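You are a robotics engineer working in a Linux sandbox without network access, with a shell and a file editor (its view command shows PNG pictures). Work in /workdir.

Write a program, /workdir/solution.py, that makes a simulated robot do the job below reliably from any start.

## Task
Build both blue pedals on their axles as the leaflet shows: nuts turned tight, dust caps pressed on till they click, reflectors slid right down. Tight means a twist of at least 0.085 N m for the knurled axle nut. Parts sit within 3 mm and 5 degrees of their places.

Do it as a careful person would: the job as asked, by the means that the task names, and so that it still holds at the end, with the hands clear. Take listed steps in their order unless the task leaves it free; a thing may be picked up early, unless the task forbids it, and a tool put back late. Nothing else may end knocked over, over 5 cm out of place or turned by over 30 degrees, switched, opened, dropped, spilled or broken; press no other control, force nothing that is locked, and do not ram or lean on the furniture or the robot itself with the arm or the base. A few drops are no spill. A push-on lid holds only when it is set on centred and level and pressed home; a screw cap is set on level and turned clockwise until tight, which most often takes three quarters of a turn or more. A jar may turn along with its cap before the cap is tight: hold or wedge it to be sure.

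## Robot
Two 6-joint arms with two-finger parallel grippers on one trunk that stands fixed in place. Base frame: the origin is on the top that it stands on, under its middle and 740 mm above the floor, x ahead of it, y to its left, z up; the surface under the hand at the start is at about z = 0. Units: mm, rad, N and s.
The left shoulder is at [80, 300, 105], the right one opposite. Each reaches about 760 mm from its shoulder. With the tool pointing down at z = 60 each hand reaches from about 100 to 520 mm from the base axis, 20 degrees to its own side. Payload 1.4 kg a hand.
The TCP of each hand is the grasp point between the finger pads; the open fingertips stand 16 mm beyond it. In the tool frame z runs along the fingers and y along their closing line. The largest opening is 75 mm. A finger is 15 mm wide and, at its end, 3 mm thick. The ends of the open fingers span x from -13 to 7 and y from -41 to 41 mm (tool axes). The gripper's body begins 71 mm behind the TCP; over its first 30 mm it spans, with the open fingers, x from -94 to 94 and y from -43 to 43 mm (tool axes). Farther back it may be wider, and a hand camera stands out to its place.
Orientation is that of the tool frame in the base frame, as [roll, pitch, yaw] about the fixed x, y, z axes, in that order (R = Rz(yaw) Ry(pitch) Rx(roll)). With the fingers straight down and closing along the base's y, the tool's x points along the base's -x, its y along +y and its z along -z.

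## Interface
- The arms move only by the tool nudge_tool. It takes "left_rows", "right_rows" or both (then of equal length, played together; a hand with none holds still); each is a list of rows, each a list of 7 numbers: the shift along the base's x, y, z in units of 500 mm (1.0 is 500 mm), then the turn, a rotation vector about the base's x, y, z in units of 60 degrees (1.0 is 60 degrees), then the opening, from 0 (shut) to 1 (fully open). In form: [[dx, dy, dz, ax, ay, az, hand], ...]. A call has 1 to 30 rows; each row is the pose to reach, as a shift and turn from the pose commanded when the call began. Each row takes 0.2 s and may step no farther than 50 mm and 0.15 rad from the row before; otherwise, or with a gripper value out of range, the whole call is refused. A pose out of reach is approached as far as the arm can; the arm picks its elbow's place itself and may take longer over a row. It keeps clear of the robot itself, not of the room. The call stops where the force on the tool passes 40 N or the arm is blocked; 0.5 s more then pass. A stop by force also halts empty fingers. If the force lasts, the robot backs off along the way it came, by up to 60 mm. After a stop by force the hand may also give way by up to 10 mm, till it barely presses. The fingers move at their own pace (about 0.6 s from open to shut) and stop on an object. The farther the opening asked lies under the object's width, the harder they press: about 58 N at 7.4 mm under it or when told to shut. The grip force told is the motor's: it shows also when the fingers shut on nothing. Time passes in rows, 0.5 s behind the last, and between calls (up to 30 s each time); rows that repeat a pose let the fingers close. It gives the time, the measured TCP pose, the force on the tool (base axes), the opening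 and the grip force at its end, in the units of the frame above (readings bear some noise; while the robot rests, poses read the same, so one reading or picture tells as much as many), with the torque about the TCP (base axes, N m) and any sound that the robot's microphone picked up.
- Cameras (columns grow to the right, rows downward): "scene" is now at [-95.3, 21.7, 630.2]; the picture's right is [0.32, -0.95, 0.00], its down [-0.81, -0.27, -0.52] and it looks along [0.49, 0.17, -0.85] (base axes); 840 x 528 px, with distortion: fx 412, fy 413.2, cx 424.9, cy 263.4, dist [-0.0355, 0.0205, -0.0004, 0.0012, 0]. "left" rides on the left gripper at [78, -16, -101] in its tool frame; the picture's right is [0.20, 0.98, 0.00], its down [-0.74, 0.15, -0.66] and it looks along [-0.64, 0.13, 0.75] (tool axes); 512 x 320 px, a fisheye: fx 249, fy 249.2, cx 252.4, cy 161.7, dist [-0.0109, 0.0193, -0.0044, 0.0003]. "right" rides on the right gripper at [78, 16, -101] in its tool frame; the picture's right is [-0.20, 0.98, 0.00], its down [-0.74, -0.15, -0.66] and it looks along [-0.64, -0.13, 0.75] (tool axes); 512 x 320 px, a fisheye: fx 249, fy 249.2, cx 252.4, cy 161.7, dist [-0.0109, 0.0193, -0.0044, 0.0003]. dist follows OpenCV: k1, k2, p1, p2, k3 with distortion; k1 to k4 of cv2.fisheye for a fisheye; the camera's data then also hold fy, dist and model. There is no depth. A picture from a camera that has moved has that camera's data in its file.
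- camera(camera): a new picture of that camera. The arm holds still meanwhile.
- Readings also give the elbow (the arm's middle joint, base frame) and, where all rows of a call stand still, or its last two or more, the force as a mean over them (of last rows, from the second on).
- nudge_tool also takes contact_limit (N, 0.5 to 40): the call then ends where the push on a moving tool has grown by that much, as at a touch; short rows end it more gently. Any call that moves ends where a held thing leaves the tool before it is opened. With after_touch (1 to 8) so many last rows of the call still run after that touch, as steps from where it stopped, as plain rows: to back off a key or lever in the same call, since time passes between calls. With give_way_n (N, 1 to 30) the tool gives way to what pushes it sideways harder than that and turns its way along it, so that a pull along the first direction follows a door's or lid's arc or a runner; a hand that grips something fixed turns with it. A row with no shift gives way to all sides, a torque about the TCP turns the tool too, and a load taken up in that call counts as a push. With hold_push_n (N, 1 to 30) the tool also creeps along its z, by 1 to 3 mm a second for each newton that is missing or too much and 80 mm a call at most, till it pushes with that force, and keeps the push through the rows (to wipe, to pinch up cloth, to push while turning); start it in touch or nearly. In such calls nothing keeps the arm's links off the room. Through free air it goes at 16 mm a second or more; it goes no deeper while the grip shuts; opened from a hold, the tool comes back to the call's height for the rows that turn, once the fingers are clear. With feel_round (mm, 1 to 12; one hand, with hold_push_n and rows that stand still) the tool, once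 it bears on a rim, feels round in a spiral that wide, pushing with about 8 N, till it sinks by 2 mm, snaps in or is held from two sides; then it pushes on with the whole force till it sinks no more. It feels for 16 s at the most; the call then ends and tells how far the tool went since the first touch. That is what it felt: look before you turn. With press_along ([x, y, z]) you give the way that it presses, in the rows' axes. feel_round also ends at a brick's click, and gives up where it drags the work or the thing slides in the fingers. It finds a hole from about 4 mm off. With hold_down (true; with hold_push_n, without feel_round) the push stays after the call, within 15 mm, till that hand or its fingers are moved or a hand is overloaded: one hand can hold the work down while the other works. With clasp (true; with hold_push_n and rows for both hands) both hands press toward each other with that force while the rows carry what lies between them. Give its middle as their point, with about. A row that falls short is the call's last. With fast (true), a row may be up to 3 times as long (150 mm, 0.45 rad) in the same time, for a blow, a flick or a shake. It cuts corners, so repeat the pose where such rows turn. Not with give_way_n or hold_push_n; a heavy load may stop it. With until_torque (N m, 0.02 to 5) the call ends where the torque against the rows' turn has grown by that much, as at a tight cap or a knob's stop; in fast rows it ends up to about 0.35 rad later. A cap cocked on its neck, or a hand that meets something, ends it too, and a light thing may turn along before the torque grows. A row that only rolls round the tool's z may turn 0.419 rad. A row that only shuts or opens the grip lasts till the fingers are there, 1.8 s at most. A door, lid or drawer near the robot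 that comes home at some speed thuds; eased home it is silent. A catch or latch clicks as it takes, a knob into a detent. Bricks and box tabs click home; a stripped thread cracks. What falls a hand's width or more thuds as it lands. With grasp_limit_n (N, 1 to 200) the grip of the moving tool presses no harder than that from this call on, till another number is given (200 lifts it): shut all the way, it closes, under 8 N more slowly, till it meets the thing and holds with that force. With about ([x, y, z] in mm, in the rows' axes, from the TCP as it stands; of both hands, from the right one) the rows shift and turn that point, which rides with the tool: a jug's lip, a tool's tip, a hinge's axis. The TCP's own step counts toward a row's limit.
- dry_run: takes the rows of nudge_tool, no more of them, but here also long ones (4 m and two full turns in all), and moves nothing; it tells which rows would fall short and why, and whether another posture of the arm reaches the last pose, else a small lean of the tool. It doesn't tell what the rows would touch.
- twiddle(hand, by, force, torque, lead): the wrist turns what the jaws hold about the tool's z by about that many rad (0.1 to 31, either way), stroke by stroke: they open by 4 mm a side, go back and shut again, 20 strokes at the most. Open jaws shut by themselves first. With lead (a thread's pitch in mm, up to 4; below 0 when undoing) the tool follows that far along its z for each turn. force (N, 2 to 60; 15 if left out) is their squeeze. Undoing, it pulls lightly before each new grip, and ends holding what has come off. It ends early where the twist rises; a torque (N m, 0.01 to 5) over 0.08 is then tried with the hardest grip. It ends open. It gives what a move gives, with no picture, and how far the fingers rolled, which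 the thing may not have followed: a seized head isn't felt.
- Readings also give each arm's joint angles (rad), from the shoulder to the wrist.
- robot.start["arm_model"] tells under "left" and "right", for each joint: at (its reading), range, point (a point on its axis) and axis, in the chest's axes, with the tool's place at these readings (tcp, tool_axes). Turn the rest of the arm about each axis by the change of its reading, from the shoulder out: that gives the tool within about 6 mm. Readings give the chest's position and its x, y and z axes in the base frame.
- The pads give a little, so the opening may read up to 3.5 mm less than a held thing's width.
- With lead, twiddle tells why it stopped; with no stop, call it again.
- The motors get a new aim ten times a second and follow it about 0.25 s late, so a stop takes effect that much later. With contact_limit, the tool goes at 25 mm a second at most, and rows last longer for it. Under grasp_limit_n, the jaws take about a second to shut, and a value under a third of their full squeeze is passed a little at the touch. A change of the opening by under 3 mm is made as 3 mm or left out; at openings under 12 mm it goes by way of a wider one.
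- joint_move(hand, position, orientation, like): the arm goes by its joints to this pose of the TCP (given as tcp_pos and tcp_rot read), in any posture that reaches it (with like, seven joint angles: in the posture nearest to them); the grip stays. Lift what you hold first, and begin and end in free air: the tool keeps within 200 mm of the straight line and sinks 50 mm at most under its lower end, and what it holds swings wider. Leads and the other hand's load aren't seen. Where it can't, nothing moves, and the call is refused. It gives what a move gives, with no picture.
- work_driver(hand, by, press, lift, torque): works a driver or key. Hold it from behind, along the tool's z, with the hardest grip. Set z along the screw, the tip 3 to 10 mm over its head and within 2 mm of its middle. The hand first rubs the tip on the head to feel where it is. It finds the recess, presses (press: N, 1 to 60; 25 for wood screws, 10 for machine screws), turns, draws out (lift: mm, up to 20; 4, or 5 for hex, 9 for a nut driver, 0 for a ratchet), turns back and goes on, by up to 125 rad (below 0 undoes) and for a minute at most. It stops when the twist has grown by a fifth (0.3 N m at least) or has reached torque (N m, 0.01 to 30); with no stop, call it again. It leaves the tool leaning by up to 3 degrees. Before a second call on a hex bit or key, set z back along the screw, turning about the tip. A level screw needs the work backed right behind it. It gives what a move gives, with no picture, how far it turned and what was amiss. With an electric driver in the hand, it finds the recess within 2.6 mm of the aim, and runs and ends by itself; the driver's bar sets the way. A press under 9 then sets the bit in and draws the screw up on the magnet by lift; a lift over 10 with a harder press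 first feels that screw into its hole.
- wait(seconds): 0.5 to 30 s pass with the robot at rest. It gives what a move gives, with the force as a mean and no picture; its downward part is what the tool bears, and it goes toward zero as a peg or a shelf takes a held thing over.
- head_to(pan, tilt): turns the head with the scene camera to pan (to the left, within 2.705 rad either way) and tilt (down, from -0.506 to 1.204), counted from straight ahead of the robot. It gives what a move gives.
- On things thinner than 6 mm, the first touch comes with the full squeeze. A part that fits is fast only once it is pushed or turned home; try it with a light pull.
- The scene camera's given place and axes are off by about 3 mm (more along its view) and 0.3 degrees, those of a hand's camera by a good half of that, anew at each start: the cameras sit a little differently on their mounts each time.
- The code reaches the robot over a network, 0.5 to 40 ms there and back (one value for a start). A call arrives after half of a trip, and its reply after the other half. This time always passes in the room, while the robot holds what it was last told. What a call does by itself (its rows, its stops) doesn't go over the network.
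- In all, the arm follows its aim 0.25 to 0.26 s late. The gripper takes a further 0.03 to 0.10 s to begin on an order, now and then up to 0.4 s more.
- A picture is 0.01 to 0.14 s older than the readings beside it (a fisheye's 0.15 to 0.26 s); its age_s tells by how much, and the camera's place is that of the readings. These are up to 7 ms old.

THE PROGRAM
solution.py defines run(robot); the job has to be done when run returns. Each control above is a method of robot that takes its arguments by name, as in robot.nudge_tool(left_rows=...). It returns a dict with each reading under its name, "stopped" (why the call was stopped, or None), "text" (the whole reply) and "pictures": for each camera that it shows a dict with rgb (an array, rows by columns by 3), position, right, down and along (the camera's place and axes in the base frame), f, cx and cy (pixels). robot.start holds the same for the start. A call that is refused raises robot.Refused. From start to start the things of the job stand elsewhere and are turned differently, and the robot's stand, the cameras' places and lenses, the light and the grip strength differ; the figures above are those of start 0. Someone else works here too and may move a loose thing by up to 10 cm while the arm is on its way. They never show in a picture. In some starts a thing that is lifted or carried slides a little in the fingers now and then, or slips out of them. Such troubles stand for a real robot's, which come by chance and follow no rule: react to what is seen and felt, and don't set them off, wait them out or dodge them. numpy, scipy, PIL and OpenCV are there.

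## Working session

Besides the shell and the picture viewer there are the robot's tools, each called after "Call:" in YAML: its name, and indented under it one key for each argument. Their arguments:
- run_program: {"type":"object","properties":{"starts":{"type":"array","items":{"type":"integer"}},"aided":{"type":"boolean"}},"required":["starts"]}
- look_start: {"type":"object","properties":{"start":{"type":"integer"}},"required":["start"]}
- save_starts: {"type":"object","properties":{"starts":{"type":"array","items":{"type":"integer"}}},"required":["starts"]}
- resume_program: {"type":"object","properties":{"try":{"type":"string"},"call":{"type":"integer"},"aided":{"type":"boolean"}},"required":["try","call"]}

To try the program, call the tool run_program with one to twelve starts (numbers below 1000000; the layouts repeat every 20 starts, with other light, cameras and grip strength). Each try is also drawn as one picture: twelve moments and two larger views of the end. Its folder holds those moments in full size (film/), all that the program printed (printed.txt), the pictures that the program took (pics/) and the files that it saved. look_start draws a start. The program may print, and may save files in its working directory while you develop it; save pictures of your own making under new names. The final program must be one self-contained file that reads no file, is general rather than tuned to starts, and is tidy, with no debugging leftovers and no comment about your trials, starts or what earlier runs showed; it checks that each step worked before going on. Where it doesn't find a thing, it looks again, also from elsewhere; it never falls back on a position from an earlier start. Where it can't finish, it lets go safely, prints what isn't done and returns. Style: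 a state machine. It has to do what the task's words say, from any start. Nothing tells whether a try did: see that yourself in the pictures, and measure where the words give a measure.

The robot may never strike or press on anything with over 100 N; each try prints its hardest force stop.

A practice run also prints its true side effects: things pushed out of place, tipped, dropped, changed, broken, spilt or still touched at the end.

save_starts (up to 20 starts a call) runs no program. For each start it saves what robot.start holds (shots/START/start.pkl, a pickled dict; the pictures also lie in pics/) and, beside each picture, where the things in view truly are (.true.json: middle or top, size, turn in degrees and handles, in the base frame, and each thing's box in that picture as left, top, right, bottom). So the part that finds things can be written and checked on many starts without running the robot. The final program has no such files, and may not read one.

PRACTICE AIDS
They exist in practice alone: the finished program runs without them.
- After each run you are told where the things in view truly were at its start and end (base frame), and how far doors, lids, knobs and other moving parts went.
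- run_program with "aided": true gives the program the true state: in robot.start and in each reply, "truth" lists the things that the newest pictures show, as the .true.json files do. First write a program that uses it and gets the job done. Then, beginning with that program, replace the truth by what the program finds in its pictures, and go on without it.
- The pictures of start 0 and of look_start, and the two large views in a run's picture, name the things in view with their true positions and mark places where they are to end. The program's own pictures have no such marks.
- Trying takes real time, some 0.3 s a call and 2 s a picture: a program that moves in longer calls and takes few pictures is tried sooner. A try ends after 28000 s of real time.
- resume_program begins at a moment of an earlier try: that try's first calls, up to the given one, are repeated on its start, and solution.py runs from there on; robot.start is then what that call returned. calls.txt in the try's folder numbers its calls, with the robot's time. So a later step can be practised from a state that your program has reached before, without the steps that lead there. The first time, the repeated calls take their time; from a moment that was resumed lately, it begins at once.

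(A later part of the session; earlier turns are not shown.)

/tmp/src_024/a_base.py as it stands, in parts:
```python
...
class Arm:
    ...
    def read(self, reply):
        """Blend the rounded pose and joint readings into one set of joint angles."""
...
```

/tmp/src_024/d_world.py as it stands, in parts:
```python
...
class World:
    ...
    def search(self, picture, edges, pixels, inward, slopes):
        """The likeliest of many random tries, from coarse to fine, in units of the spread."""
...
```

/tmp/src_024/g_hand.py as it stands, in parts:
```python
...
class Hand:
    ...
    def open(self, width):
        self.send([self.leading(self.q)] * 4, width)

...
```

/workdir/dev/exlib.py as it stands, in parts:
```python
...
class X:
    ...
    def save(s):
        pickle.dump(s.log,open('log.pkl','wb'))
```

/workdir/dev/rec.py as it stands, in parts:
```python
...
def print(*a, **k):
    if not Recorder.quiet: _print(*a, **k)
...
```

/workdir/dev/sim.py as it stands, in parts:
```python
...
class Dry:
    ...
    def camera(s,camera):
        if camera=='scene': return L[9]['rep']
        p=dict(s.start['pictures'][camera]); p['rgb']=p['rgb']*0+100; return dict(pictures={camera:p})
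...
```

```bash
cd /workdir; cat src/f_room.py src/h_plan.py; ls dev; ls -la runs/0*/log.pkl | wc -l
```

```text
# ---------------------------------------------------------------- room to move

def lattice(*spans):
    return np.stack(np.meshgrid(*(np.linspace(*span) for span in spans)), axis=-1).reshape(-1, 3)


def gripper_points(side, width):
    """Points on the fingers, the gripper, its camera and the wrist, in the tool's axes."""
    points = []
    for sign, finger in FINGERS.items():
        blade = np.vstack([solid.edges[::2, :3] for solid in finger.solids[:3]] + [finger.solids[0].corners])
        root = lattice((-94, 10, 14), (-4 * sign, 26 * sign, 5), (-46, -46, 1))
        points.append(np.vstack([blade, root]) + (0, sign * width / 2, 0))
    camera = -16 if side == "left" else 16
    points += [lattice((-94, 12, 13), (-44, 44, 11), (-62, -62, 1)),
               lattice((-97, 12, 13), (-44, 44, 11), (-71, -71, 1)),
               lattice((10, 66, 8), (camera - 10, camera + 10, 3), (-104, -104, 1)),
               lattice((66, 98, 5), (camera - 12, camera + 12, 4), (-96, -120, 4)),
               lattice((-97, -12, 4), (-40, 40, 4), (-90, -140, 3)),
               lattice((-115, -10, 4), (-32, 32, 3), (-150, -260, 4))]
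    return np.vstack(points)


class Room:
    """Heights of everything that stands on the table, grown by several margins."""

    MARGINS = (1, 3, 6, 10, 16, 26)

    def __init__(self, world, without=()):
        standing = [thing for thing in world.things if thing not in without and thing.carrier not in SIDES]
        heights = np.float32(np.maximum(world.clutter, relief(world, standing)))
        discs = [cv2.getStructuringElement(cv2.MORPH_ELLIPSE, (int(margin / CELL) * 2 + 1,) * 2)
                 for margin in self.MARGINS]
        self.heights = np.array([cv2.dilate(heights, disc) + margin for disc, margin in zip(discs, self.MARGINS)])

    def gaps(self, points):
        """For each margin, how far the points stay above what is under them."""
        cells = np.clip(np.rint((points[:, :2] - TABLE_GRID[0, 0]) / CELL).astype(int), 0,
                        np.array(TABLE_GRID.shape[:2]) - 1)
        return (points[:, 2] - self.heights[:, cells[:, 0], cells[:, 1]]).min(1)

    def clearance(self, points):
        """The widest margin that these points keep."""
        kept = (self.gaps(points) > 0).sum()
        from_head_pole = np.linalg.norm(points[:, :2], axis=1).min() - 40
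        return min(self.MARGINS[kept - 1] if kept else 0, from_head_pole)


# ---------------------------------------------------------------- choosing a hand and a grip

FINGER_ROOM = 14.0
LEANS = np.radians([12, 18, 24, 30, 36])
HEADINGS = np.radians(np.arange(-180, 180, 15))
BETWEEN_ARMS = np.array([260.0, 0.0])

Transfer = namedtuple("Transfer", "cost thing seat hand lean first last")


def level(pose):
    return upright(*pose[:3, 3], yaw_of(pose))


class Seat:
    """A place for one part, with the heights of its foot where it enters, is let go and comes to rest."""

    def __init__(self, world, kind, carrier, base, heights):
        self.world, self.kind, self.carrier, self.base = world, kind, carrier, base
        self.entry, self.low, self.home = heights
        self.part, self.fastened = None, kind not in ("nut", "cap")

    def pose(self, height):
        pose = level(self.world.pose(self.carrier) @ self.base)
        pose[2, 3] = height
        return pose

    def spread(self, shift, rise, tilt, yaw):
        """How far off a thing may sit here; on the table it can neither rise nor tilt."""
        return on_table(shift, yaw) if self.carrier is None else [shift, shift, rise, tilt, tilt, yaw]

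    def place_of(self, thing):
        """Where the foot of a thing is: across the seat, and its height."""
        return carry(inverse(self.pose(0)), self.world.pose(thing)[:3, 3])

    def blocked_by(self, thing):
        return thing.carrier not in SIDES and np.linalg.norm(self.place_of(thing)[:2]) < 8

    def vacant(self):
        return not any(self.blocked_by(thing) for thing in self.world.known(self.kind))

    def fits(self, thing):
        """Whether a thing is somewhere on its way into the seat."""
        place = self.place_of(thing)
        return np.linalg.norm(place[:2]) < 2.5 and self.home - 4 < place[2] < self.entry + 4

    def holds(self, thing):
        """Whether a thing rests in the seat; a nut may still be at the start of its thread."""
        pose = inverse(self.pose(0)) @ self.world.pose(thing)
        top = {"nut": self.low + 1.3, "green": self.home + 2.8}.get(self.kind, self.home + 2)
        square = self.kind not in OBLONG or abs(wrapped(yaw_of(pose), np.pi)) < 0.12
        return self.fits(thing) and pose[2, 3] < top and pose[2, 2] > 0.995 and square


def rack_seats(world, kind):
    return [Seat(world, kind, rack, upright(x, 0), (24, z, z))
            for rack in world.known("rack") for x, z in RACK_PLACES.get(kind, [])]


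def free_slots(world, thing):
    """The empty slots of the rack, if the thing is a reflector."""
    return [seat for seat in rack_seats(world, thing.kind) if thing.kind == "reflector" and seat.vacant()]


def spots(world, thing, near, yaw):
    """Free places on the table for a thing, near a point."""
    room, size = Room(world, [thing]), np.abs(thing.shape.corners[:, :2]).max()
    places = sorted([near, *lattice((160, 490, 12), (-300, 300, 21), (0, 0, 1))[:, :2]],
                    key=lambda place: np.linalg.norm(place - near))
    free = [(x, y) for x, y in places
            if room.gaps(circle(x, y, 0, size + 5)[:, :3])[3] > -11 and room.gaps(np.array([[x, y, 0]]))[5] > -27]
    heights = (8, max(0, 1 - GRIPS[thing.kind][0]), 0)
    return [Seat(world, thing.kind, None, upright(x, y, 0, yaw), heights) for x, y in free[:12]]


def footing(world, thing):
    """The level pose of a thing, raised as far as it takes to keep the fingertips off what it stands on."""
    return shifted(level(world.pose(thing)), UP * max(0.0, 2 - GRIPS[thing.kind][0]) * (thing.carrier is None))


def grip_pose(kind, heading, lean):
    """The tool, leaning toward heading, on a thing that stands at the origin."""
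    axes = tool_axes(heading, lean)
    tip = carry(upright(0, 0, 0, heading), (4.8 * lean - 5, 0, GRIPS[kind][0]))
    return frame(tip - axes @ (7, 0, 16), axes)


def stance_cost(hand, room, poses, width, target=None):
    """How awkward it is for a hand to take these poses, one after the other, and to see a target from them."""
    points, q, cost = gripper_points(hand.side, width), None, 0.0
    for pose in poses:
        q = hand.world.joints_for(hand.side, pose, q)
        spare, placed = hand.arm.room(q), carry(pose, points)
        clearance = room.clearance(placed) if spare > 0.06 else 0
        from_robot = min(np.linalg.norm(placed[:, :2] - post, axis=1).min() for post in (hand.arm.foot[:2], (0, 0)))
        if clearance <= 0 or from_robot < 50 or from_robot < 110 and hand.meets_robot(q):
            return np.inf
        reach, doubt = np.linalg.norm((pose[:3, 3] - hand.arm.foot)[:2]), 0
        if target is not None:
            sight = np.linspace(target, (pose @ hand.world.mounts[hand.side])[:3, 3], 40)[3:]
            likeness = [difference(pose, bump) / ([30] * 3 + [0.3] * 3) for bump in hand.bumps]
            doubt = (room.gaps(sight)[1] < 0) + sum(np.exp(-like @ like) for like in likeness)
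        cost = max(cost, 0.06 / spare + 1.5 / clearance + 0.5 * q[5] ** 2 + max(0, reach - 450) / 120
                   + max(0, 1 - from_robot / 110) + 3 * doubt)
    return cost


def outward(hand, pose):
    """Heading from the arm's foot to a pose, counted from that pose's own axes."""
    return np.arctan2(*(pose[:3, 3] - hand.arm.foot)[1::-1]) - yaw_of(pose)


def stances(hand, room, kind, pose, rises, lean, target=None):
    """Cost of each heading, counted from the thing's own axes, for gripping it at a pose and above."""
    costs = np.full(len(HEADINGS), np.inf)
    for index, heading in enumerate(HEADINGS):
        across_faces = abs(wrapped(heading - np.pi / 2, np.pi)) < 1e-6
        if abs(wrapped(heading - outward(hand, pose))) < 1.75 and (kind != "reflector" or across_faces):
            tool = level(pose) @ grip_pose(kind, heading, lean)
            costs[index] = stance_cost(hand, room, [shifted(tool, UP * rise) for rise in rises],
                                       GRIPS[kind][1] + FINGER_ROOM, target)
    return costs


def transfers(hands, things, seats):
    """The easiest transfer of each thing to each seat."""
    world, kind = hands[0].world, things[0].kind
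    rooms, empty = {thing: Room(world, [thing]) for thing in things}, Room(world, things)
    hover = SHAPES[kind].height - GRIPS[kind][0] + 25
    turned = (np.abs(wrapped(HEADINGS[:, None] - HEADINGS, np.pi)) > 1e-6) & (kind in OBLONG)
    best = {pair: Transfer(np.inf, *pair, None, 0, 0, 0) for pair in product(things, seats)}
    for hand, lean in product(hands, LEANS):
        ends = {seat: stances(hand, empty, kind, seat.pose(seat.entry), (15, max(seat.low - seat.entry, -60)), lean)
                for seat in seats}
        for thing in things:
            top = carry(world.pose(thing), UP * thing.shape.height)
            starts = stances(hand, rooms[thing], kind, footing(world, thing), (0, hover), lean, top)
            for seat in seats:
                costs = np.where(turned, np.inf, starts[:, None] + ends[seat]) + 2 * lean
                first, last = np.unravel_index(costs.argmin(), costs.shape)
                if costs.min() < best[thing, seat].cost:
                    best[thing, seat] = Transfer(costs.min(), thing, seat, hand, lean, HEADINGS[first], HEADINGS[last])
    return best


def next_transfer(hands, things, seats):
    """The easiest transfer in the easiest way of sharing the things out among the seats."""
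    best = transfers(hands, things, seats)
    costs = np.array([[min(best[thing, seat].cost, 100) for seat in seats] for thing in things])
    return min((best[things[row], seats[column]] for row, column in zip(*linear_sum_assignment(costs))),
               key=lambda transfer: transfer.cost)


def stopover(hands, thing, seat):
    """A transfer to a place from which a thing may be easier to bring to its seat."""
    places = free_slots(seat.world, thing) or spots(seat.world, thing, BETWEEN_ARMS, yaw_of(seat.pose(0)))
    options = [move for move in transfers(hands, [thing], places).values() if np.isfinite(move.cost)]
    if not options:
        raise Trouble("no hand can take the " + thing.kind)
    return min(options, key=lambda move: move.cost)


def ways_back(move, origin):
    """Transfers that put a held thing down near where it came from, the best first."""
    hand, thing, options = move.hand, move.thing, []
    room, yaw = Room(hand.world), outward(hand, upright(*origin)) - move.last
    for spot in free_slots(hand.world, thing) + spots(hand.world, thing, origin, yaw):
        costs = stances(hand, room, thing.kind, spot.pose(spot.entry), (30, spot.low - spot.entry + 4), move.lean)
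        costs[(np.abs(wrapped(HEADINGS - move.last, np.pi)) > 1e-6) & (thing.kind in OBLONG)] = np.inf
        if np.isfinite(costs.min()):
            options.append(move._replace(cost=costs.min(), seat=spot, last=HEADINGS[costs.argmin()]))
    return sorted(options, key=lambda option: (option.seat.carrier is None, option.cost))


def best_view(hands, seat):
    """A hand, and a pose for it from which its camera sees into a seat."""
    room, views = Room(seat.world), []
    pose = seat.pose(seat.entry + SHAPES[seat.kind].height - GRIPS[seat.kind][0] + 15)
    for hand, lean in product(hands, LEANS):
        costs = stances(hand, room, seat.kind, pose, (0,), lean)
        views.append((costs.min(), hand, pose @ grip_pose(seat.kind, HEADINGS[costs.argmin()], lean)))
    cost, hand, tool = min(views, key=lambda view: view[0])
    return (hand, tool) if np.isfinite(cost) else None


def best_turning(hands, seat):
    """Hand, lean and headings for the longest easy clockwise stroke on the nut of a seat."""
    room, pose, best = Room(seat.world, [seat.part]), seat.pose(seat.home), (0.0,)
    for hand, lean in product(hands, LEANS):
        sides = []
        for step in np.radians([5, -5]):
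            heading = outward(hand, pose)
            for _ in range(12):
                tool = pose @ grip_pose("nut", heading + step, lean)
                if stance_cost(hand, room, [tool, shifted(tool, UP * 22)], GRIPS["nut"][1] + FINGER_ROOM) > 2.6:
                    break
                heading += step
            sides.append(heading)
        merit = sides[0] - sides[1] - 1.5 * lean + 1
        if sides[0] - sides[1] > 0.5 and merit > best[0]:
            best = merit, hand, lean, *sides
    if not best[0]:
        raise Trouble("no hand can turn the nut")
    return best[1:]
an1.py
an2.py
an3.py
an4.py
an5.py
an6.py
an7.py
at.py
ba.py
build.sh
crops.py
dims.json
dims_new.json
dry.py
dryall.sh
e1.py
e2.py
e3.py
e4.py
e5.py
e6.py
ed.py
exlib.py
exlib2.py
fake.py
fitdims.py
fitfing.py
fitted.pkl
gauge.py
geo.py
j1.py
j2.py
j3.py
j4.py
jdump.py
k1.py
k2.py
k3.py
k4.py
k5.py
kin.py
lags.py
lib.py
nn.sh
ortho.py
ov.py
plot.py
pnpbox.py
rec.py
replay.py
sfm.py
shapes0.py
sheet.py
sim.py
snap.py
st.py
stiff.py
t2.py
t_all.py
t_cal.py
t_dims.py
t_find.py
t_held.py
t_nut.py
t_plan.py
t_rep.py
tri.py
x1.py
x2.py
x3.py
x4.py
x5.py
xa.py
xl.py
y1.py
y2.py
y3.py
y4.py
y5.py
37
```

```bash
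cd /workdir; cat > /tmp/tw.py <<'E'
import re,glob,sys
for f in sorted(glob.glob('runs/02[0-3]_*/notes.txt')):
    L=open(f).read().split('\n'); i=0
    cur=None
    for l in L:
        if '== ' in l:
            if cur: print(f[5:17],cur[0],' '.join(cur[1:][-12:]))
            cur=None
            if '== tighten' in l: cur=[' '.join(l.split()[4:11]).replace('cost 0.0 ','')]
        elif cur and ' open ' in l:
            m=re.search(r'open \[(.*)\] grip (\S+) (\S+)',l)
            if m: cur.append('%s/%.0f'%(m.group(1).split(',')[2].strip(),float(m.group(2))))
E
python3 /tmp/tw.py | cut -c1-200 | tail -90
```

```text
020_start105 left lean 24 -68 -188 0.09/0 0.08/0 0.07/0 0.33/37 0.28/38
020_start107 left lean 12 -57 -177 0.07/21 0.07/25 0.07/25 0.09/25 0.05/25 0.08/21 0.06/37 0.05/38 0.04/38 0.09/38 0.27/38 0.27/38
020_start107 right lean 24 12 -108 0.09/25 0.1/25 0.06/25 0.08/25 0.07/25 0.08/25 0.11/25 0.07/37 0.06/38 0.09/38 0.32/39 0.28/38
020_start108 left lean 12 -58 -178 0.11/21 0.1/21 0.1/22 0.08/22 0.08/22 0.11/21 0.05/21 0.08/35 0.07/35 0.11/35 0.23/41 0.22/42
020_start108 right lean 24 12 -108 0.08/22 0.06/21 0.09/21 0.08/21 0.07/21 0.07/22 0.09/22 0.09/22 0.07/35 0.11/35 0.21/36 0.17/42
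020_start109 left lean 12 -74 -194 0.09/23 0.08/22 0.03/22 0.05/22 0.07/35 0.08/34 0.11/35 0.22/36 0.16/37 0.15/36 0.17/43 0.19/42
020_start109 left lean 12 -54 -174 0.08/22 0.08/22 0.07/22 0.1/22 0.05/35 0.1/35 0.09/36 0.21/35 0.15/37 0.15/36 0.21/44 0.19/44
020_start110 right lean 18 11 -109 0.1/25 0.11/26 0.09/26 0.09/26 0.09/25 0.06/26 0.11/25 0.09/38 0.11/38 0.09/36 0.3/37 0.33/38
020_start110 left lean 12 -57 -177 0.08/26 0.08/25 0.07/26 0.06/26 0.06/26 0.09/26 0.06/26 0.08/39 0.07/36 0.06/38 0.19/40 0.22/38
020_start111 right lean 12 4 -116 0.07/22 0.1/22 0.08/22 0.09/21 0.09/22 0.07/35 0.05/35 0.07/34 0.2/36 0.13/38 0.17/43 0.16/43
020_start111 left lean 12 -74 -194 0.11/22 0.15/22 0.1/21 0.07/21 0.11/22 0.06/21 0.09/22 0.09/35 0.1/35 0.11/36 0.31/37 0.35/43
021_start112 left lean 12 -57 -177 0.06/21 0.06/21 0.09/22 0.07/22 0.11/20 0.1/21 0.09/37 0.1/34 0.13/34 0.1/38 0.18/33 0.39/41
021_start112 right lean 24 12 -108 0.08/21 0.11/22 0.07/38 0.1/34 0.11/34 0.09/34 0.07/37 0.16/39 0.21/40 0.18/41 0.23/40 0.2/40
021_start113 left lean 12 -58 -178 0.06/21 0.05/21 0.07/21 0.08/22 0.06/22 0.09/34 0.09/37 0.07/34 0.08/38 0.09/34 0.23/34 0.22/38
021_start113 right lean 30 12 -108 0.12/21 0.1/21 0.09/21 0.08/21 0.07/22 0.09/38 0.11/34 0.07/34 0.08/38 0.13/36 0.29/34 0.36/40
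021_start114 left lean 12 -69 -189 0.09/20 0.06/22 0.06/37 0.08/35 0.07/35 0.09/39 0.06/38 0.05/35 0.09/39 0.16/33 0.2/41 0.19/45
021_start114 right lean 12 11 -109 0.06/20 0.05/35 0.1/35 0.12/39 0.09/39 0.12/36 0.1/39 0.21/34 0.15/42 0.16/45 0.21/46 0.18/45
021_start115 left lean 12 -57 -177 0.05/20 0.05/26 0.05/21 0.08/21 0.1/21 0.06/21 0.06/26 0.07/36 0.07/33 0.07/33 0.2/38 0.16/37
021_start115 right lean 24 11 -109 0.1/21 0.12/21 0.09/26 0.09/21 0.11/21 0.1/33 0.1/32 0.1/37 0.09/38 0.1/38 0.26/40 0.3/40
021_start116 left lean 12 -57 -177 0.1/21 0.08/22 0.06/21 0.07/21 0.09/22 0.09/22 0.08/22 0.1/35 0.08/35 0.05/35 0.22/37 0.19/40
021_start116 right lean 18 11 -104 0.08/21 0.08/22 0.09/22 0.08/39 0.06/38 0.09/35 0.14/34 0.1/40 0.25/35 0.15/33 0.19/44 0.2/43
021_start117 left lean 12 -65 -185 0.07/22 0.1/21 0.1/21 0.1/20 0.06/21 0.05/36 0.08/36 0.11/38 0.07/38 0.12/33 0.34/42 0.35/39
021_start117 right lean 24 6 -114 0.08/21 0.1/21 0.11/34 0.09/37 0.11/34 0.25/35 0.13/39 0.11/42 0.18/41 0.13/42 0.19/53 0.19/57
021_start118 left lean 12 -57 -177 0.1/22 0.07/22 0.04/21 0.09/22 0.09/22 0.09/21 0.09/36 0.06/35 0.06/35 0.06/39 0.17/39 0.25/35
021_start118 right lean 18 12 -103 0.11/21 0.13/23 0.07/21 0.06/21 0.08/21 0.1/22 0.1/35 0.09/39 0.09/39 0.07/38 0.23/35 0.3/33
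021_start119 left lean 12 -57 -177 0.2/55 0.16/55 0.19/56 0.16/55 0.19/55 0.18/54 0.19/55 0.18/55 0.22/56 0.17/55 0.21/55 0.23/55
021_start119 right lean 30 12 -108 0.09/21 0.06/21 0.08/22 0.05/21 0.08/20 0.08/22 0.07/36 0.1/33 0.1/34 0.1/33 0.19/32 0.3/40
021_start122 left lean 12 -75 -195 0.09/21 0.11/32 0.1/33 0.11/33 0.1/38 0.09/38 0.16/40 0.18/41 0.17/41 0.17/41 0.21/54 0.2/54
021_start122 right lean 12 5 -115 0.11/26 0.08/21 0.1/21 0.06/32 0.1/33 0.09/32 0.2/33 0.13/38 0.16/40 0.12/40 0.16/41 0.16/40
021_start123 right lean 24 11 -109 0.1/22 0.07/23 0.08/22 0.09/20 0.1/34 0.13/35 0.09/36 0.11/35 0.11/36 0.12/41 0.23/36 0.28/40
021_start123 left lean 12 -58 -178 0.04/22 0.05/22 0.07/22 0.08/22 0.1/22 0.11/35 0.08/35 0.08/35 0.09/40 0.15/40 0.19/36 0.18/42
021_start126 right lean 24 12 -108 0.09/21 0.08/22 0.08/22 0.07/21 0.07/35 0.11/36 0.09/38 0.12/39 0.08/35 0.13/40 0.26/35 0.27/39
021_start126 left lean 12 -57 -177 0.1/21 0.07/22 0.07/22 0.07/21 0.08/22 0.05/21 0.08/35 0.08/37 0.07/38 0.11/35 0.22/43 0.22/40
021_start131 right lean 12 4 -116 0.1/22 0.08/22 0.07/21 0.1/22 0.09/35 0.1/35 0.06/36 0.1/36 0.08/35 0.1/41 0.28/39 0.19/39
021_start131 left lean 12 -74 -194 0.25/34 0.13/39 0.16/36 0.13/43 0.14/43 0.15/43 0.1/43 0.15/43 0.18/44 0.15/56 0.19/60 0.2/60
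022_start140 left lean 12 -58 -178 0.1/22 0.1/22 0.07/21 0.07/21 0.09/22 0.04/22 0.1/35 0.1/35 0.06/35 0.07/35 0.25/35 0.33/38
022_start140 right lean 24 12 -108 0.08/22 0.07/22 0.09/21 0.06/21 0.07/23 0.06/22 0.11/21 0.09/39 0.06/35 0.08/35 0.22/35 0.2/32
022_start141 left lean 12 -58 -178 0.03/22 0.07/25 0.09/24 0.07/36 0.09/37 0.11/38 0.08/35 0.07/33 0.07/36 0.05/35 0.2/37 0.25/51
022_start141 right lean 24 12 -108 0.06/24 0.09/25 0.08/25 0.11/24 0.08/25 0.1/25 0.13/37 0.1/37 0.12/37 0.13/35 0.29/36 0.25/34
022_start142 left lean 12 -75 -195 0.13/21 0.09/27 0.1/21 0.12/32 0.1/33 0.1/33 0.11/32 0.08/38 0.13/38 0.1/38 0.24/40 0.2/38
022_start142 right lean 12 4 -116 0.1/21 0.09/26 0.08/36 0.1/32 0.08/32 0.11/36 0.08/36 0.06/32 0.09/38 0.17/38 0.18/37 0.18/37
022_start143 left lean 12 -58 -178 0.12/35 0.07/36 0.1/40 0.12/36 0.11/40 0.22/42 0.14/42 0.2/44 0.14/43 0.15/43 0.19/44 0.2/59
022_start143 right lean 24 11 -109 0.12/22 0.09/22 0.1/21 0.12/23 0.07/21 0.06/34 0.11/35 0.07/34 0.08/38 0.11/40 0.21/38 0.2/38
022_start144 right lean 18 12 -108 0.11/24 0.08/24 0.07/24 0.07/37 0.04/37 0.1/36 0.11/35 0.09/35 0.06/36 0.03/50 0.37/50 0.38/49
022_start144 left lean 12 -57 -177 0.15/25 0.21/24 0.15/22 0.06/24 0.16/24 0.19/24 0.06/24 0.2/22 0.21/24 0.19/24 0.15/21 0.15/23
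022_start144 left lean 12 -57 -177 0.17/22
022_start144 left lean 12 -57 -177 0.19/22 0.06/21 0.06/24 0.17/21 0.27/24 0.25/25 0.16/22 0.19/22 0.18/23
022_start144 left lean 12 -57 -177 0.2/24
022_start144 left lean 12 -57 -177 0.16/34 0.13/41 0.19/34
022_start144 left lean 12 -57 -177 
022_start144 left lean 12 -57 -177 
022_start144 left lean 12 -57 -177 
022_start144 left lean 12 -57 -177 
022_start144 left lean 12 -57 -177 0.19/40 0.16/41
022_start146 right lean 24 12 -108 0.15/22 0.06/22 0.06/22 0.1/21 0.05/22 0.09/35 0.07/34 0.09/34 0.11/40 0.12/34 0.3/42 0.31/39
022_start146 left lean 12 -58 -178 0.07/22 0.1/22 0.06/22 0.1/35 0.07/35 0.13/37 0.07/39 0.04/39 0.12/40 0.1/40 0.33/42 0.33/39
022_start147 left lean 12 -57 -177 0.07/25 0.08/25 0.07/22 0.09/38 0.06/37 0.12/37 0.09/37 0.11/37 0.1/38 0.1/36 0.29/37 0.32/43
022_start147 right lean 24 7 -108 0.06/22 0.05/26 0.11/25 0.06/26 0.07/26 0.07/37 0.04/36 0.07/38 0.09/38 0.05/36 0.15/37 0.25/38
022_start148 left lean 12 -57 -177 0.06/22 0.08/21 0.09/22 0.1/21 0.06/21 0.09/22 0.07/22 0.08/35 0.09/37 0.07/39 0.24/35 0.23/39
022_start148 right lean 24 12 -108 0.09/22 0.1/21 0.07/21 0.08/20 0.06/21 0.08/21 0.06/35 0.06/36 0.07/38 0.12/39 0.28/35 0.29/33
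022_start149 left lean 12 -73 -193 0.09/22 0.09/22 0.08/22 0.08/22 0.08/22 0.09/23 0.08/22 0.09/35 0.09/35 0.08/35 0.29/37 0.26/34
022_start149 left lean 12 -53 -173 0.09/22 0.08/22 0.07/21 0.06/22 0.09/35 0.12/35 0.08/35 0.07/34 0.08/39 0.09/39 0.23/39 0.22/44
022_start150 left lean 12 -57 -177 0.11/26 0.05/26 0.1/26 0.08/26 0.06/26 0.1/26 0.08/26 0.08/36 0.09/36 0.11/36 0.24/36 0.18/37
022_start150 right lean 18 12 -108 0.09/26 0.08/26 0.12/25 0.08/26 0.07/26 0.06/25 0.06/26 0.11/38 0.07/36 0.11/37 0.39/40 0.38/38
022_start151 right lean 12 5 -115 0.11/22 0.07/22 0.07/22 0.07/34 0.11/34 0.13/34 0.1/34 0.09/36 0.1/39 0.11/40 0.23/39 0.2/44
022_start151 left lean 12 -74 -194 0.09/22 0.1/23 0.12/23 0.09/22 0.08/22 0.09/22 0.1/22 0.1/35 0.08/34 0.09/36 0.22/36 0.17/41
023_start144 right lean 18 12 -108 0.05/24 0.07/24 0.08/24 0.1/37 0.11/36 0.11/36 0.09/35 0.07/35 0.1/37 0.09/44 0.37/50 0.36/50
023_start144 left lean 12 -57 -177 0.07/24 0.06/24 0.05/24 0.09/24 0.13/36 0.1/36 0.09/36 0.12/35 0.1/36 0.05/35 0.24/35 0.21/44
023_start145 left lean 12 -50 -170 0.1/26 0.08/26 0.05/26 0.07/26 0.1/26 0.1/25 0.06/26 0.1/39 0.06/36 0.11/36 0.17/38 0.24/38
023_start145 left lean 24 -68 -188 0.06/26 0.1/25 0.12/26 0.09/25 0.09/26 0.08/26 0.08/25 0.13/36 0.08/36 0.13/37 0.32/35 0.21/35
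023_start149 left lean 12 -53 -173 0.03/22 0.09/22 0.1/22 0.09/22 0.11/35 0.11/35 0.12/36 0.11/35 0.09/36 0.05/38 0.33/36 0.29/34
023_start149 left lean 12 -73 -193 0.08/22 0.07/23 0.1/22 0.07/22 0.1/22 0.09/22 0.08/22 0.11/35 0.03/35 0.05/35 0.33/38 0.31/35
023_start152 left lean 12 -57 -177 0.06/20 0.04/21 0.08/20 0.06/36 0.08/34 0.08/34 0.11/38 0.1/38 0.12/34 0.09/40 0.31/40 0.33/39
023_start152 right lean 24 12 -108 0.1/21 0.1/21 0.11/21 0.14/21 0.07/21 0.09/37 0.09/34 0.12/34 0.09/38 0.16/39 0.35/40 0.31/40
023_start153 left lean 12 -57 -177 0.08/21 0.08/21 0.09/21 0.11/22 0.09/21 0.06/22 0.09/21 0.09/34 0.05/35 0.05/35 0.29/36 0.38/41
023_start153 right lean 30 12 -108 0.1/20 0.1/20 0.06/21 0.09/21 0.08/23 0.06/22 0.06/21 0.07/21 0.02/36 0.07/36 0.34/35 0.25/33
023_start154 left lean 12 -68 -188 0.09/21 0.06/21 0.08/22 0.05/22 0.07/22 0.06/21 0.07/22 0.09/22 0.03/39 0.05/38 0.22/40 0.26/42
023_start154 right lean 12 11 -109 0.07/22 0.06/20 0.06/21 0.1/22 0.08/34 0.06/35 0.08/37 0.1/38 0.07/36 0.1/39 0.31/38 0.22/33
023_start155 left lean 12 -58 -178 0.08/20 0.09/33 0.04/32 0.07/33 0.07/36 0.1/38 0.07/38 0.1/37 0.21/38 0.16/38 0.21/40 0.24/54
023_start155 right lean 24 12 -108 0.06/21 0.09/21 0.08/26 0.11/20 0.1/21 0.08/26 0.06/21 0.13/32 0.11/33 0.12/32 0.19/37 0.28/38
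023_start156 left lean 12 -57 -177 0.04/22 0.11/22 0.1/22 0.06/35 0.06/35 0.07/37 0.11/36 0.1/39 0.03/39 0.09/35 0.18/41 0.25/42
023_start156 right lean 24 12 -108 0.08/22 0.1/22 0.1/21 0.1/22 0.11/35 0.13/35 0.11/39 0.07/39 0.1/35 0.1/39 0.22/38 0.22/40
023_start157 left lean 12 -64 -184 0.09/22 0.04/22 0.12/21 0.09/21 0.06/22 0.11/20 0.11/21 0.09/35 0.09/36 0.11/38 0.35/35 0.35/33
023_start157 right lean 24 7 -113 0.08/22 0.12/21 0.1/22 0.1/22 0.09/22 0.08/22 0.12/21 0.14/22 0.09/34 0.09/34 0.25/36 0.17/39
023_start158 left lean 12 -58 -178 0.08/21 0.08/22 0.06/22 0.05/21 0.08/22 0.07/22 0.05/22 0.09/35 0.04/35 0.11/35 0.28/35 0.26/32
023_start158 right lean 18 12 -103 0.07/20 0.06/21 0.11/20 0.11/35 0.15/39 0.12/39 0.13/39 0.11/35 0.1/35 0.18/42 0.41/42 0.36/40
023_start159 left lean 12 -57 -177 0.07/21 0.11/33 0.07/33 0.11/33 0.1/37 0.09/40 0.1/39 0.13/38 0.21/41 0.17/43 0.2/48 0.24/54
023_start159 right lean 30 12 -108 0.23/37 0.09/55 0.05/54 0.07/51 0.07/49 0.03/55 0.02/55 0.06/55 0.05/55 0.06/54 0.3/55 0.34/55
023_start160 left lean 12 -57 -177 0.05/21 0.12/22 0.05/22 0.09/39 0.06/37 0.11/35 0.1/39 0.1/38 0.15/42 0.08/42 0.28/41 0.24/38
023_start160 right lean 24 11 -109 0.07/21 0.02/22 0.06/21 0.03/21 0.09/21 0.08/35 0.04/37 0.02/38 0.02/39 0.13/38 0.23/34 0.22/33
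```

```bash
cd /workdir; grep -v dry_run runs/024_start204/calls.txt | awk '$1>175 && $1<215' | tr '\n' ';'; echo; grep -B12 -A14 "left the tool" runs/023_start144/notes.txt | cut -c1-220; grep -B8 -A14 "left the tool" runs/023_start149/notes.txt | cut -c1-220; head -30 dev/x5.py dev/xa.py dev/y1.py dev/y2.py
```

```text
176 188.1 s nudge_tool;177 190.2 s nudge_tool;178 192.4 s nudge_tool;179 195.3 s nudge_tool;180 196.7 s nudge_tool;181 200.8 s nudge_tool;182 200.9 s camera;183 209.6 s nudge_tool;184 214.2 s nudge_tool;185 214.2 s camera;186 217.1 s nudge_tool;187 217.1 s camera;188 219.8 s nudge_tool;189 221.3 s nudge_tool;190 223.3 s nudge_tool;191 223.3 s camera;192 225.8 s nudge_tool;193 227.1 s nudge_tool;194 228.9 s nudge_tool;195 229.6 s joint_move;196 230.4 s joint_move;197 234.7 s nudge_tool;198 235.7 s head_to;199 236.7 s wait;200 236.8 s camera;201 245.0 s nudge_tool;202 245.1 s camera;203 252.8 s nudge_tool;204 256.6 s nudge_tool;205 256.7 s camera;206 260.2 s head_to;207 261.2 s wait;208 261.3 s camera;209 264.4 s head_to;210 265.5 s wait;211 265.5 s camera;212 269.8 s nudge_tool;213 269.9 s camera;214 275.8 s nudge_tool;
==> dev/x5.py <==
PREFIX = ('015_start0', 394)
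def true_of(robot, name, near):
    T = [t for t in robot.log[-1][2].get('truth', []) if t['name'] == name and np.hypot(*(np.array(t['centre'][:2]) - near[:2])) < 25]
    return [(t['foot_top_z'][0], t['yaw'], t['tilt']) for t in T]
def main(robot):
    w, H, P = setup(robot, ['left']); jig = P['jig'][0]; S = ['left']
    leftmost = lambda k: max(P[k], key=lambda t: w.pose(t)[1, 3])
    axle = lambda z: level(w.pose(jig) @ frame((70 * np.sign(w.pose(jig)[1, 0]), 0, z)))
    t = leftmost('red'); h, hd = transfer(H, t, axle, 128, (115, 98, 64), S); release(h, t, axle, 34, jig, 80)
    t = leftmost('body'); h, hd = transfer(H, t, axle, 128, (122, 114, 108, 102, 96, 85, 55, 46, 40, 35, 30), S, (108, 46)); release(h, t, axle, 35, jig, 45)
    t = leftmost('green'); h, hd = transfer(H, t, axle, 128, (125, 121, 117, 114), S, (121,)); release(h, t, axle, 110, jig, 35)
    t = leftmost('nut'); h, hd = transfer(H, t, axle, 128, (127, 125, 122, 118), S, (125,))
    z = (inverse(axle(0)) @ w.pose(t))[2, 3]; print('nut at', z)
    release(h, t, axle, z, jig, 30)
    more(robot, w, H, P, h, t, axle)
def more(robot, w, H, P, h, t, axle):
    out = np.arctan2(*(axle(0)[:3, 3] - h.arm.foot)[1::-1]) - yaw_of(axle(0)); lean = rad(15); span = rad(50)
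    nz = lambda: (inverse(axle(0)) @ w.pose(t))[2, 3]
    at = lambda a, z: axle(z) @ grip_pose('nut', out + a, lean)
    h.glide(at(span, nz() + 15)); look(h); h.glide(at(span, nz()), pace=4)
    for k in range(16):
        w.loosen(t, [0, 0, 0.7, 0, 0, 0]); look(h); z = nz()
        print(k, 'z %.1f' % z, true_of(robot, 'knurled axle nut', axle(0)[:3, 3]), true_of(robot, 'small green bearing', axle(0)[:3, 3]), 'off', difference(h.pose, at(span, z))[:3])
        h.send([h.leading(h.q)] * 7, 0, grasp_limit_n=15); print('  shut', state(h))
        for part in np.split(np.linspace(span, -span, 21)[1:], 2):
            path = [h.q]
            for a in part: path.append(h.joints(at(a, z - 0.3), path[-1]))
            h.follow(path[1:], rest=3); print('  turn', difference(h.pose, at(a, z - 0.3))[:3], state(h))
        h.send([h.leading(h.q)] * 4, 18 + 10); path = [h.q]
        for a in np.linspace(-span, span, 16)[1:]: path.append(h.joints(at(a, z - 0.3), path[-1]))

==> dev/xa.py <==


def polar(hand, heading, r, z, lean, roll=0):
    sg = 1 if hand.side == 'left' else -1; f = hand.arm.foot; h = rad(heading) * sg
    return hand.arm.joints_for(frame((f[0] + r * np.cos(h), f[1] + r * np.sin(h), z), tool_axes(h, rad(lean), rad(roll) * sg)))
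def show(w, r, h, tag=''):
    print('  look', tag, ' '.join('%s %.2f/%.0f' % (t.kind[:3], m, v) for t, (m, v) in r.items() if v > 3))
def look(h, tag=''):
    b = h.pose; pic, r = h.look(); d = difference(h.pose, b); show(h.world, r, h, '%s #%d %s %s' % (tag, len(h.robot.log) - 1, d[:3], d[3:] * 1e3))
    if type(h.robot.r).__name__ == 'Replay': h.robot.r.seen(h.world, pic, tag)
    return pic, r
def setup(robot, sides=SIDES):
    w = World(robot.start); H = {s: Hand(robot, w, s) for s in SIDES}
    for h in H.values():
        h.arm.command = polar(h, 0, 330, 165, 12); h.get_in_step()
        h.follow([polar(h, 0, 290, 215, 18), polar(h, 20, 270, 215, 18)], rest=0)
    robot.head_to(pan=0.0, tilt=1.0); robot.wait(seconds=0.5)
    pic = w.picture('scene', robot.camera(camera='scene')['pictures']['scene']); w.clutter = clutter_heights(w, pic)
    P = {}
    for kind in ('body', 'body', 'jig', 'rack', 'cap', 'cap', 'nut', 'nut'):
        t = find(w, pic, kind); P.setdefault(kind, []).append(t)
        if kind == 'rack':
            for k, pl in RACK_PLACES.items():
                for x, z in pl: P.setdefault(k, []).append(w.put(Thing(k, SHAPES[k], None), upright(x, 0, z), [.4, .4, .02, 1e-3, 1e-3, .02], t))
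    w.clutter = clutter_heights(w, pic)
    for s in sides:
        h = H[s]
        for v in ((-25, 290, 210, 15, -25), (-45, 340, 200, 15, 35), (-55, 300, 205, 12, -40)):
            h.travel(polar(h, *v), rest=3); look(h, 'cal')
        if len(sides) > 1: h.travel(polar(h, 20, 270, 215, 18), rest=0)

==> dev/y1.py <==
import os
GRIPS['reflector'] = (30.0, 7.0); STEPS['reflector'] = (101, 74, 48.5)
def until(job, state, name):
    while state.__name__ != name: state = state()
    return state
def probe(job, grid, opening):
    h = job.hands[0]; w = job.world; job.work_with(h); jig = job.known('jig')[0]
    tip = max((carry(w.pose(jig), (x, 0, 128)) for x in (-70, 70)), key=lambda p: p[1]); R = tool_axes(0, rad(16 if grid[0][0] > 20 else 8))
    at = lambda x, y, z: frame(tip - R @ (x, y, z), R)
    fing = gripper_points('left', opening); fing = fing[fing[:, 2] > -30]
    h.travel(h.joints(at(*grid[0], 28 if grid[0][0] < 20 else 8)), opening); h.look(); h.glide(at(*grid[0], -40), 8); last = grid[0]
    for x, y in grid:
        if abs(y - last[1]) > 60 and -60 < x < 16:
            h.glide(at(*last, 28), 10); h.glide(at(x, y, 28), 10)
        h.glide(at(x, y, -42), 8); last = (x, y); out = 'free'
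        for z in range(-60, -112, -10):
            if min(t.shape.distance(carry(inverse(w.pose(t)) @ at(x, y, z), fing)).min() for t in w.things) < 3 or carry(at(x, y, z), fing)[:, 2].min() < 4: out = 'limit'; break
            h.glide(at(x, y, z))
            if carry(inverse(h.pose), tip)[2] - z > 4: out = 'HIT'; break
        note('PROBE', x, y, out, carry(inverse(h.pose), tip))
        h.glide(at(x, y, -42), 10)
    h.glide(at(*last, 28 if last[0] < 20 else -30), 10)
def snake(xs, ys): return [(x, y) for i, x in enumerate(xs) for y in (ys if i % 2 == 0 else ys[::-1])]
def pecks(job, offs, depth):
    h = job.hand; seat = job.move.seat; foot = h.own[:3, 3]
    for i, (a, b) in enumerate(offs):
        at = lambda z: shifted(job.holding(z), seat.pose(0)[:3, :3] @ (a, b, 0))
        h.settle(at(seat.entry + 4), 0.35, foot)
        if i % 3 == 0: h.look(h.held)
        p0 = seat.place_of(h.held); h.glide(at(seat.entry + 1), 2); p1 = seat.place_of(h.held); h.glide(at(seat.entry - depth), 2); p2 = seat.place_of(h.held)

==> dev/y2.py <==

_check = Job.check
def check(s):
    nxt = _check(s)
    m = s.move
    if m.thing.kind == 'reflector' and nxt == s.choose and not getattr(s, 'tamped', False) and sum(seat.part is None for seat in s.seats['reflector']) == 1:
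        s.tamped = True; s.tries = 3; note('   forced tamp')
        return s.tamp
    return nxt
Job.check = check
```

```bash
cd /workdir; grep -l "left the tool" runs/*/notes.txt runs/*/printed.txt; for r in 022_start144 022_start149; do grep -B10 -A14 "left the tool" runs/$r/notes.txt | head -40 | cut -c1-220; echo; done
cat > solution.py <<'E'
def run(robot):
    print(robot.start["text"])
    robot.camera(camera="left")
    robot.camera(camera="scene")
    r = robot.wait(seconds=1)
    print(r["text"])
    robot.camera(camera="left")
E
```

```text
runs/018_start1/notes.txt
runs/020_start105/notes.txt
runs/022_start144/notes.txt
runs/022_start149/notes.txt
runs/018_start1/printed.txt
runs/020_start105/printed.txt
runs/022_start144/printed.txt
runs/022_start149/printed.txt
runs/024_start204/printed.txt
runs/024_start205/printed.txt
#518 == check 
#519    seek body seen 0.78/0.78 at [382.6 133.7  37.2] moved [-0.2  0.2  0.2] [ 0.1 -0.  -0.1] true-est [ 2.4 -3.7 -0.2] z [37.0, 115.0] tilt 0 est 0.1
#519 == approach body right cost 1.4 lean 24 -45 -45 from [ 308.1 -179.2   -0. ]
#522    seek body seen 0.76/0.78 at [ 308.1 -179.3   -0. ] moved [ 0. -0. -0.] [-0. -0. -0.] true-est [ 1.9 -3.7  0. ] z [0.0, 78.0] tilt 0 est 0.0
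#530    seek body seen 0.73/0.73 at [ 308.1 -179.3   -0. ] moved [ 0. -0. -0.] [-0. -0. -0.] true-est [ 1.9 -3.7  0. ] z [0.0, 78.0] tilt 0 est 0.0
#530 == grasp 
#531    glide to z 83.9 miss [0.3 0.3 0.8] F [-0.6, -0.2, 2.5] w 39.9
#533    take body 0.74 at [ 308.4 -179.3   -0.2] moved [ 0.3  0.  -0.2] w 25.6 50.1 true-est [ 1.7 -3.8  0.2] z [0.0, 78.0] tilt 0 est 0.2
#535    seek body seen 0.73/0.74 at [ 303.4 -181.8   14.4] moved [0. 0. 0.] [0. 0. 0.] true-est [ 2.  -3.6 -0.4] z [13.0, 93.0] tilt 1 est 1.0
#535 == bring 
#536    !! None stopped in row 6 (right hand): the held thing left the tool; the commanded pose is now the measured one
#536    XX Trouble('stopped in row 6 (right hand): the held thing left the tool; the commanded pose is now the measured one')
#536 == recover 
#536    open [-0.02, 0.04, -0.02] grip 38.7 0.0
#539 == survey 
#543    seek jig seen 0.75/0.75 at [382.8  63.4  -0. ] moved [ 0. -0. -0.] [-0. -0. -0.] 
#543    seek rack seen 0.88/0.88 at [251.7  78.4   0. ] moved [-0.  0. -0.] [ 0. -0. -0.] 
#543    seek cap seen 0.81/0.83 at [442. 219.   0.] moved [ 0. -0. -0.] [-0. -0.  0.] true-est [ 2.  -3.   0.5] z [0.0, 21.0] tilt 0 est 0.0
#543    seek cap seen 0.58/0.63 at [ 400.2 -178.2    0. ] moved [-0.  0.  0.] [ 0. -0.  0.] true-est [ 1.8 -3.8  0.5] z [0.0, 21.0] tilt 0 est 0.0
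#543    seek nut seen 0.93/0.94 at [424.7 -95.8   0. ] moved [ 0. -0.  0.] [ 0. -0.  0.] true-est [ 2.3 -3.2  0.5] z [0.0, 11.0] tilt 0 est 0.0
#543    seek nut seen 0.95/0.96 at [313.3   7.8   0. ] moved [0. 0. 0.] [ 0. -0.  0.] true-est [ 1.7 -2.8  0.5] z [0.0, 11.0] tilt 0 est 0.0
#543 == approach body right cost 1.5 lean 24 -45 -45 from [ 334.8 -143.8    0. ]
#545    seek body seen 0.77/0.77 at [ 334.8 -143.8   -0. ] moved [ 0. -0. -0.] [-0.  -0.  -0.1] true-est [ 2.2 -3.2  0. ] z [0.0, 78.0] tilt 0 est 0.0
#550    seek body seen 0.75/0.76 at [ 334.8 -143.9   -0. ] moved [-0. -0. -0.] [-0.  -0.  -0.1] true-est [ 2.2 -3.1  0. ] z [0.0, 78.0] tilt 0 est 0.0
#550 == grasp 
#551    glide to z 84.0 miss [0.1 0.9 0.9] F [0.1, -0.7, 1.8] w 39.9

#606 == check 
#607    seek body seen 0.75/0.75 at [338.6 179.9  37.3] moved [-0.   0.4  0.3] [-0.  -0.1  0. ] true-est [-3.5  0.1 -0.3] z [37.0, 115.0] tilt 0 est 0.1
#607 == approach body right cost 1.9 lean 30 -15 -15 from [ 406.9 -139.1   -0. ]
#610    seek body seen 0.74/0.76 at [ 406.9 -139.1   -0. ] moved [0. 0. 0.] [-0.  0. -0.] true-est [-4.9  1.1  0. ] z [0.0, 78.0] tilt 0 est 0.0
#614    seek body seen 0.75/0.76 at [ 406.9 -139.1   -0. ] moved [-0.  0.  0.] [-0.  0. -0.] true-est [-4.9  1.1  0. ] z [0.0, 78.0] tilt 0 est 0.0
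#614 == grasp 
#615    glide to z 83.8 miss [0.6 0.1 0.3] F [1.0, -0.6, 2.5] w 39.9
#617    take body 0.74 at [ 406.4 -138.8    0.1] moved [-0.5  0.2  0.1] w 25.7 59.7 true-est [-3.5  0.8 -0.1] z [0.0, 78.0] tilt 0 est 0.2
#619    seek body seen 0.78/0.78 at [ 402.2 -141.5   16.3] moved [0. 0. 0.] [0. 0. 0.] true-est [-3.9  1.  -1.3] z [14.0, 94.0] tilt 1 est 1.2
#619 == bring 
#620    !! None stopped in row 5 (right hand): the held thing left the tool; the commanded pose is now the measured one
#620    XX Trouble('stopped in row 5 (right hand): the held thing left the tool; the commanded pose is now the measured one')
#620 == recover 
#620    open [-0.03, -0.01, 0.01] grip 45.8 0.0
#623 == survey 
#627    seek jig seen 0.75/0.76 at [338.8 109.4   0. ] moved [-0.  0. -0.] [ 0. -0.  0.] 
#627    seek rack seen 0.88/0.88 at [203.7  70.2   0. ] moved [0. 0. 0.] [-0. -0. -0.] 
#627    seek cap seen 0.96/0.97 at [ 321.7 -158.2    0. ] moved [0. 0. 0.] [ 0. -0. -0.] true-est [-4.7  1.2  0.5] z [0.0, 21.0] tilt 0 est 0.0
#627    seek cap seen 0.90/0.92 at [380.1 357.8  -0. ] moved [-0.  0. -0.] [ 0.  0. -0.] true-est [-4.1  0.2  0.5] z [0.0, 21.0] tilt 0 est 0.0
#627    seek nut seen 0.95/0.95 at [274.2 232.8  -0. ] moved [ 0. -0.  0.] [ 0. -0.  0.] true-est [-4.2  0.2  0.5] z [0.0, 11.0] tilt 0 est 0.0
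#627    seek nut seen 0.95/0.98 at [307.7 -59.4   0. ] moved [0. 0. 0.] [-0. -0.  0.] true-est [-4.7  1.4  0.5] z [0.0, 11.0] tilt 0 est 0.0
#627 == approach body right cost 2.1 lean 36 -180 0 from [ 390.7 -136.6   -0. ]
#629    seek body seen 0.80/0.80 at [ 390.6 -136.6    0. ] moved [-0.  0.  0.] [-0.  -0.   0.1] true-est [-3.6  0.6 -0. ] z [0.0, 78.0] tilt 0 est 0.0
#632    seek body seen 0.79/0.80 at [ 390.5 -136.6    0. ] moved [-0.1  0.   0. ] [-0. -0.  0.] true-est [-3.5  0.6 -0. ] z [0.0, 78.0] tilt 0 est 0.0
#632 == grasp 
#633    glide to z 83.6 miss [ 0.8 -0.3  1. ] F [-0.1, -0.4, 2.9] w 39.9
```

Call:
resume_program:
  try: "024_start204"
  call: 192
  aided: true

```text
start 204: the program ran to its end; ended at 227 s after 4 calls; force stops 0; side effects: none; picture: runs/025_start204/film.png
truly, at the start (base frame, mm): large red bearing middle [262.0, 185.0, 17.0], turned -94.0 degrees; pedal body middle [459.0, 126.0, 39.0], turned -91.0 degrees; small green bearing middle [266.0, 240.0, 17.0], turned -94.0 degrees; pedal reflector middle [258.0, 129.0, 37.0], turned -94.0 degrees; pedal reflector middle [255.0, 93.0, 37.0], turned -94.0 degrees; large red bearing middle [246.0, -35.0, 17.0], turned -94.0 degrees; pedal body middle [310.0, -183.0, 39.0], turned 77.0 degrees; small green bearing middle [242.0, -89.0, 17.0], turned -94.0 degrees; pedal reflector middle [253.0, 57.0, 37.0], turned -94.0 degrees; pedal reflector middle [250.0, 21.0, 37.0], turned -94.0 degrees; knurled axle nut middle [315.0, 5.0, 6.0], turned -155.0 degrees; pedal dust cap middle [444.0, 216.0, 11.0], turned 120.0 degrees; knurled axle nut middle [427.0, -99.0, 6.0], turned -74.0 degrees; pedal dust cap middle [402.0, -182.0, 11.0], turned -11.0 degrees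; arbor spacer middle [425.0, -300.0, 6.0], turned -90.0 degrees; arbor spacer middle [315.0, -400.0, 77.0], turned -90.0 degrees
truly, at the end (base frame, mm): large red bearing middle [385.0, 130.0, 38.0], turned -105.0 degrees; pedal body middle [429.0, 159.0, 39.0], turned -102.0 degrees; small green bearing middle [266.0, 240.0, 17.0], turned -94.0 degrees; pedal reflector middle [258.0, 129.0, 37.0], turned -94.0 degrees; pedal reflector middle [255.0, 93.0, 37.0], turned -94.0 degrees; large red bearing middle [385.0, -10.0, 38.0], turned -107.0 degrees; pedal body middle [310.0, -183.0, 39.0], turned 77.0 degrees; small green bearing middle [242.0, -90.0, 17.0], turned -94.0 degrees; pedal reflector middle [253.0, 57.0, 37.0], turned -94.0 degrees; pedal reflector middle [250.0, 21.0, 37.0], turned -94.0 degrees; knurled axle nut middle [315.0, 5.0, 6.0], turned -155.0 degrees; pedal dust cap middle [444.0, 216.0, 11.0], turned 120.0 degrees; knurled axle nut middle [427.0, -99.0, 6.0], turned -74.0 degrees; pedal dust cap middle [402.0, -182.0, 11.0], turned -11.0 degrees; arbor spacer middle [315.0, -400.0, 77.0], turned -90.0 degrees; steel wire wheel middle [315.0, -400.0, 65.0], turned -90.0 degrees
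time: 225.8
left_tcp_pos: [457.5, 124.0, 105.6]
left_tcp_rot: [3.129, 0.449, 2.557]
left_force: [-0.8, 0.1, 0.4]
left_ft_torque: [-0.01, 0.02, -0.01]
left_width: 0.0
left_gripper_force: 36.3
left_joint angles: [0.408, 0.382, 0.0, 1.463, 0.852, 1.506, -0.159]
left_elbow: [169.1, 252.9, 350.0]
right_tcp_pos: [314.8, -391.6, 214.2]
right_tcp_rot: [-3.137, 0.311, 2.791]
right_force: [0.1, -0.3, -0.5]
right_ft_torque: [0.02, -0.04, 0.01]
right_width: 35.8
right_gripper_force: 0.0
right_joint angles: [-0.342, -0.065, 0.0, 1.52, 1.375, 1.578, 0.009]
right_elbow: [63.0, -301.1, 368.0]
left joints allow a turn about the tool's z of: [1.92, -2.269]
chest position: [0.2, 0.1, 104.9]
chest axes: [[1.0, 0.0, 0.0], [0.0, 1.0, 0.0], [0.0, 0.0, 1.0]]
head pan, tilt: [0.0, 1.0]
stopped in row 6 (left hand): the held thing left the tool; the commanded pose is now the measured one
time: 227.4
left_tcp_pos: [457.5, 124.0, 105.5]
left_tcp_rot: [3.129, 0.449, 2.557]
left_force: [0.1, -0.1, 0.1]
left_mean force: [0.08, 0.07, -0.29]
left_ft_torque: [-0.01, -0.01, 0.0]
left_width: 0.0
left_gripper_force: 36.9
left_joint angles: [0.408, 0.382, 0.0, 1.463, 0.852, 1.506, -0.159]
left_elbow: [169.1, 252.9, 350.0]
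right_tcp_pos: [314.9, -391.6, 214.2]
right_tcp_rot: [-3.137, 0.311, 2.791]
right_force: [-0.7, 0.3, 0.4]
right_mean force: [-0.17, 0.21, -0.41]
right_ft_torque: [0.02, -0.01, 0.04]
right_width: 35.8
right_gripper_force: 0.1
right_joint angles: [-0.342, -0.065, 0.0, 1.52, 1.375, 1.578, 0.009]
right_elbow: [63.0, -301.1, 368.0]
chest position: [0.2, 0.1, 104.9]
chest axes: [[1.0, 0.0, 0.0], [0.0, 1.0, 0.0], [0.0, 0.0, 1.0]]
head pan, tilt: [0.0, 1.0]
```

```bash
cd /workdir; cat src/[a-z]_*.py > solution.py; ls runs/025_start204/pics; python3 -c "
from PIL import Image
import glob
d='runs/025_start204/pics/'
fs=sorted(glob.glob(d+'*.png')); print(fs)
L=[f for f in fs if 'left' in f]; S=[f for f in fs if 'scene' in f]
im=Image.new('RGB',(1724,1280))
im.paste(Image.open(L[-1]).resize((1024,640),Image.LANCZOS),(0,0))
im.paste(Image.open('runs/024_start204/pics/242_left.png').crop((130,20,386,180)).resize((1024,640),Image.LANCZOS),(0,640))
im.paste(Image.open(S[-1]).crop((290,150,430,278)).resize((700,640),Image.LANCZOS),(1024,0))
im.paste(Image.open('runs/024_start204/pics/228_scene.png').crop((290,150,430,278)).resize((700,640),Image.LANCZOS),(1024,640))
im.save('/tmp/v.png')
"
```

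```text
222_left.json
222_left.png
223_scene.json
223_scene.png
225_left.json
225_left.png
['runs/025_start204/pics/222_left.png', 'runs/025_start204/pics/223_scene.png', 'runs/025_start204/pics/225_left.png']
```

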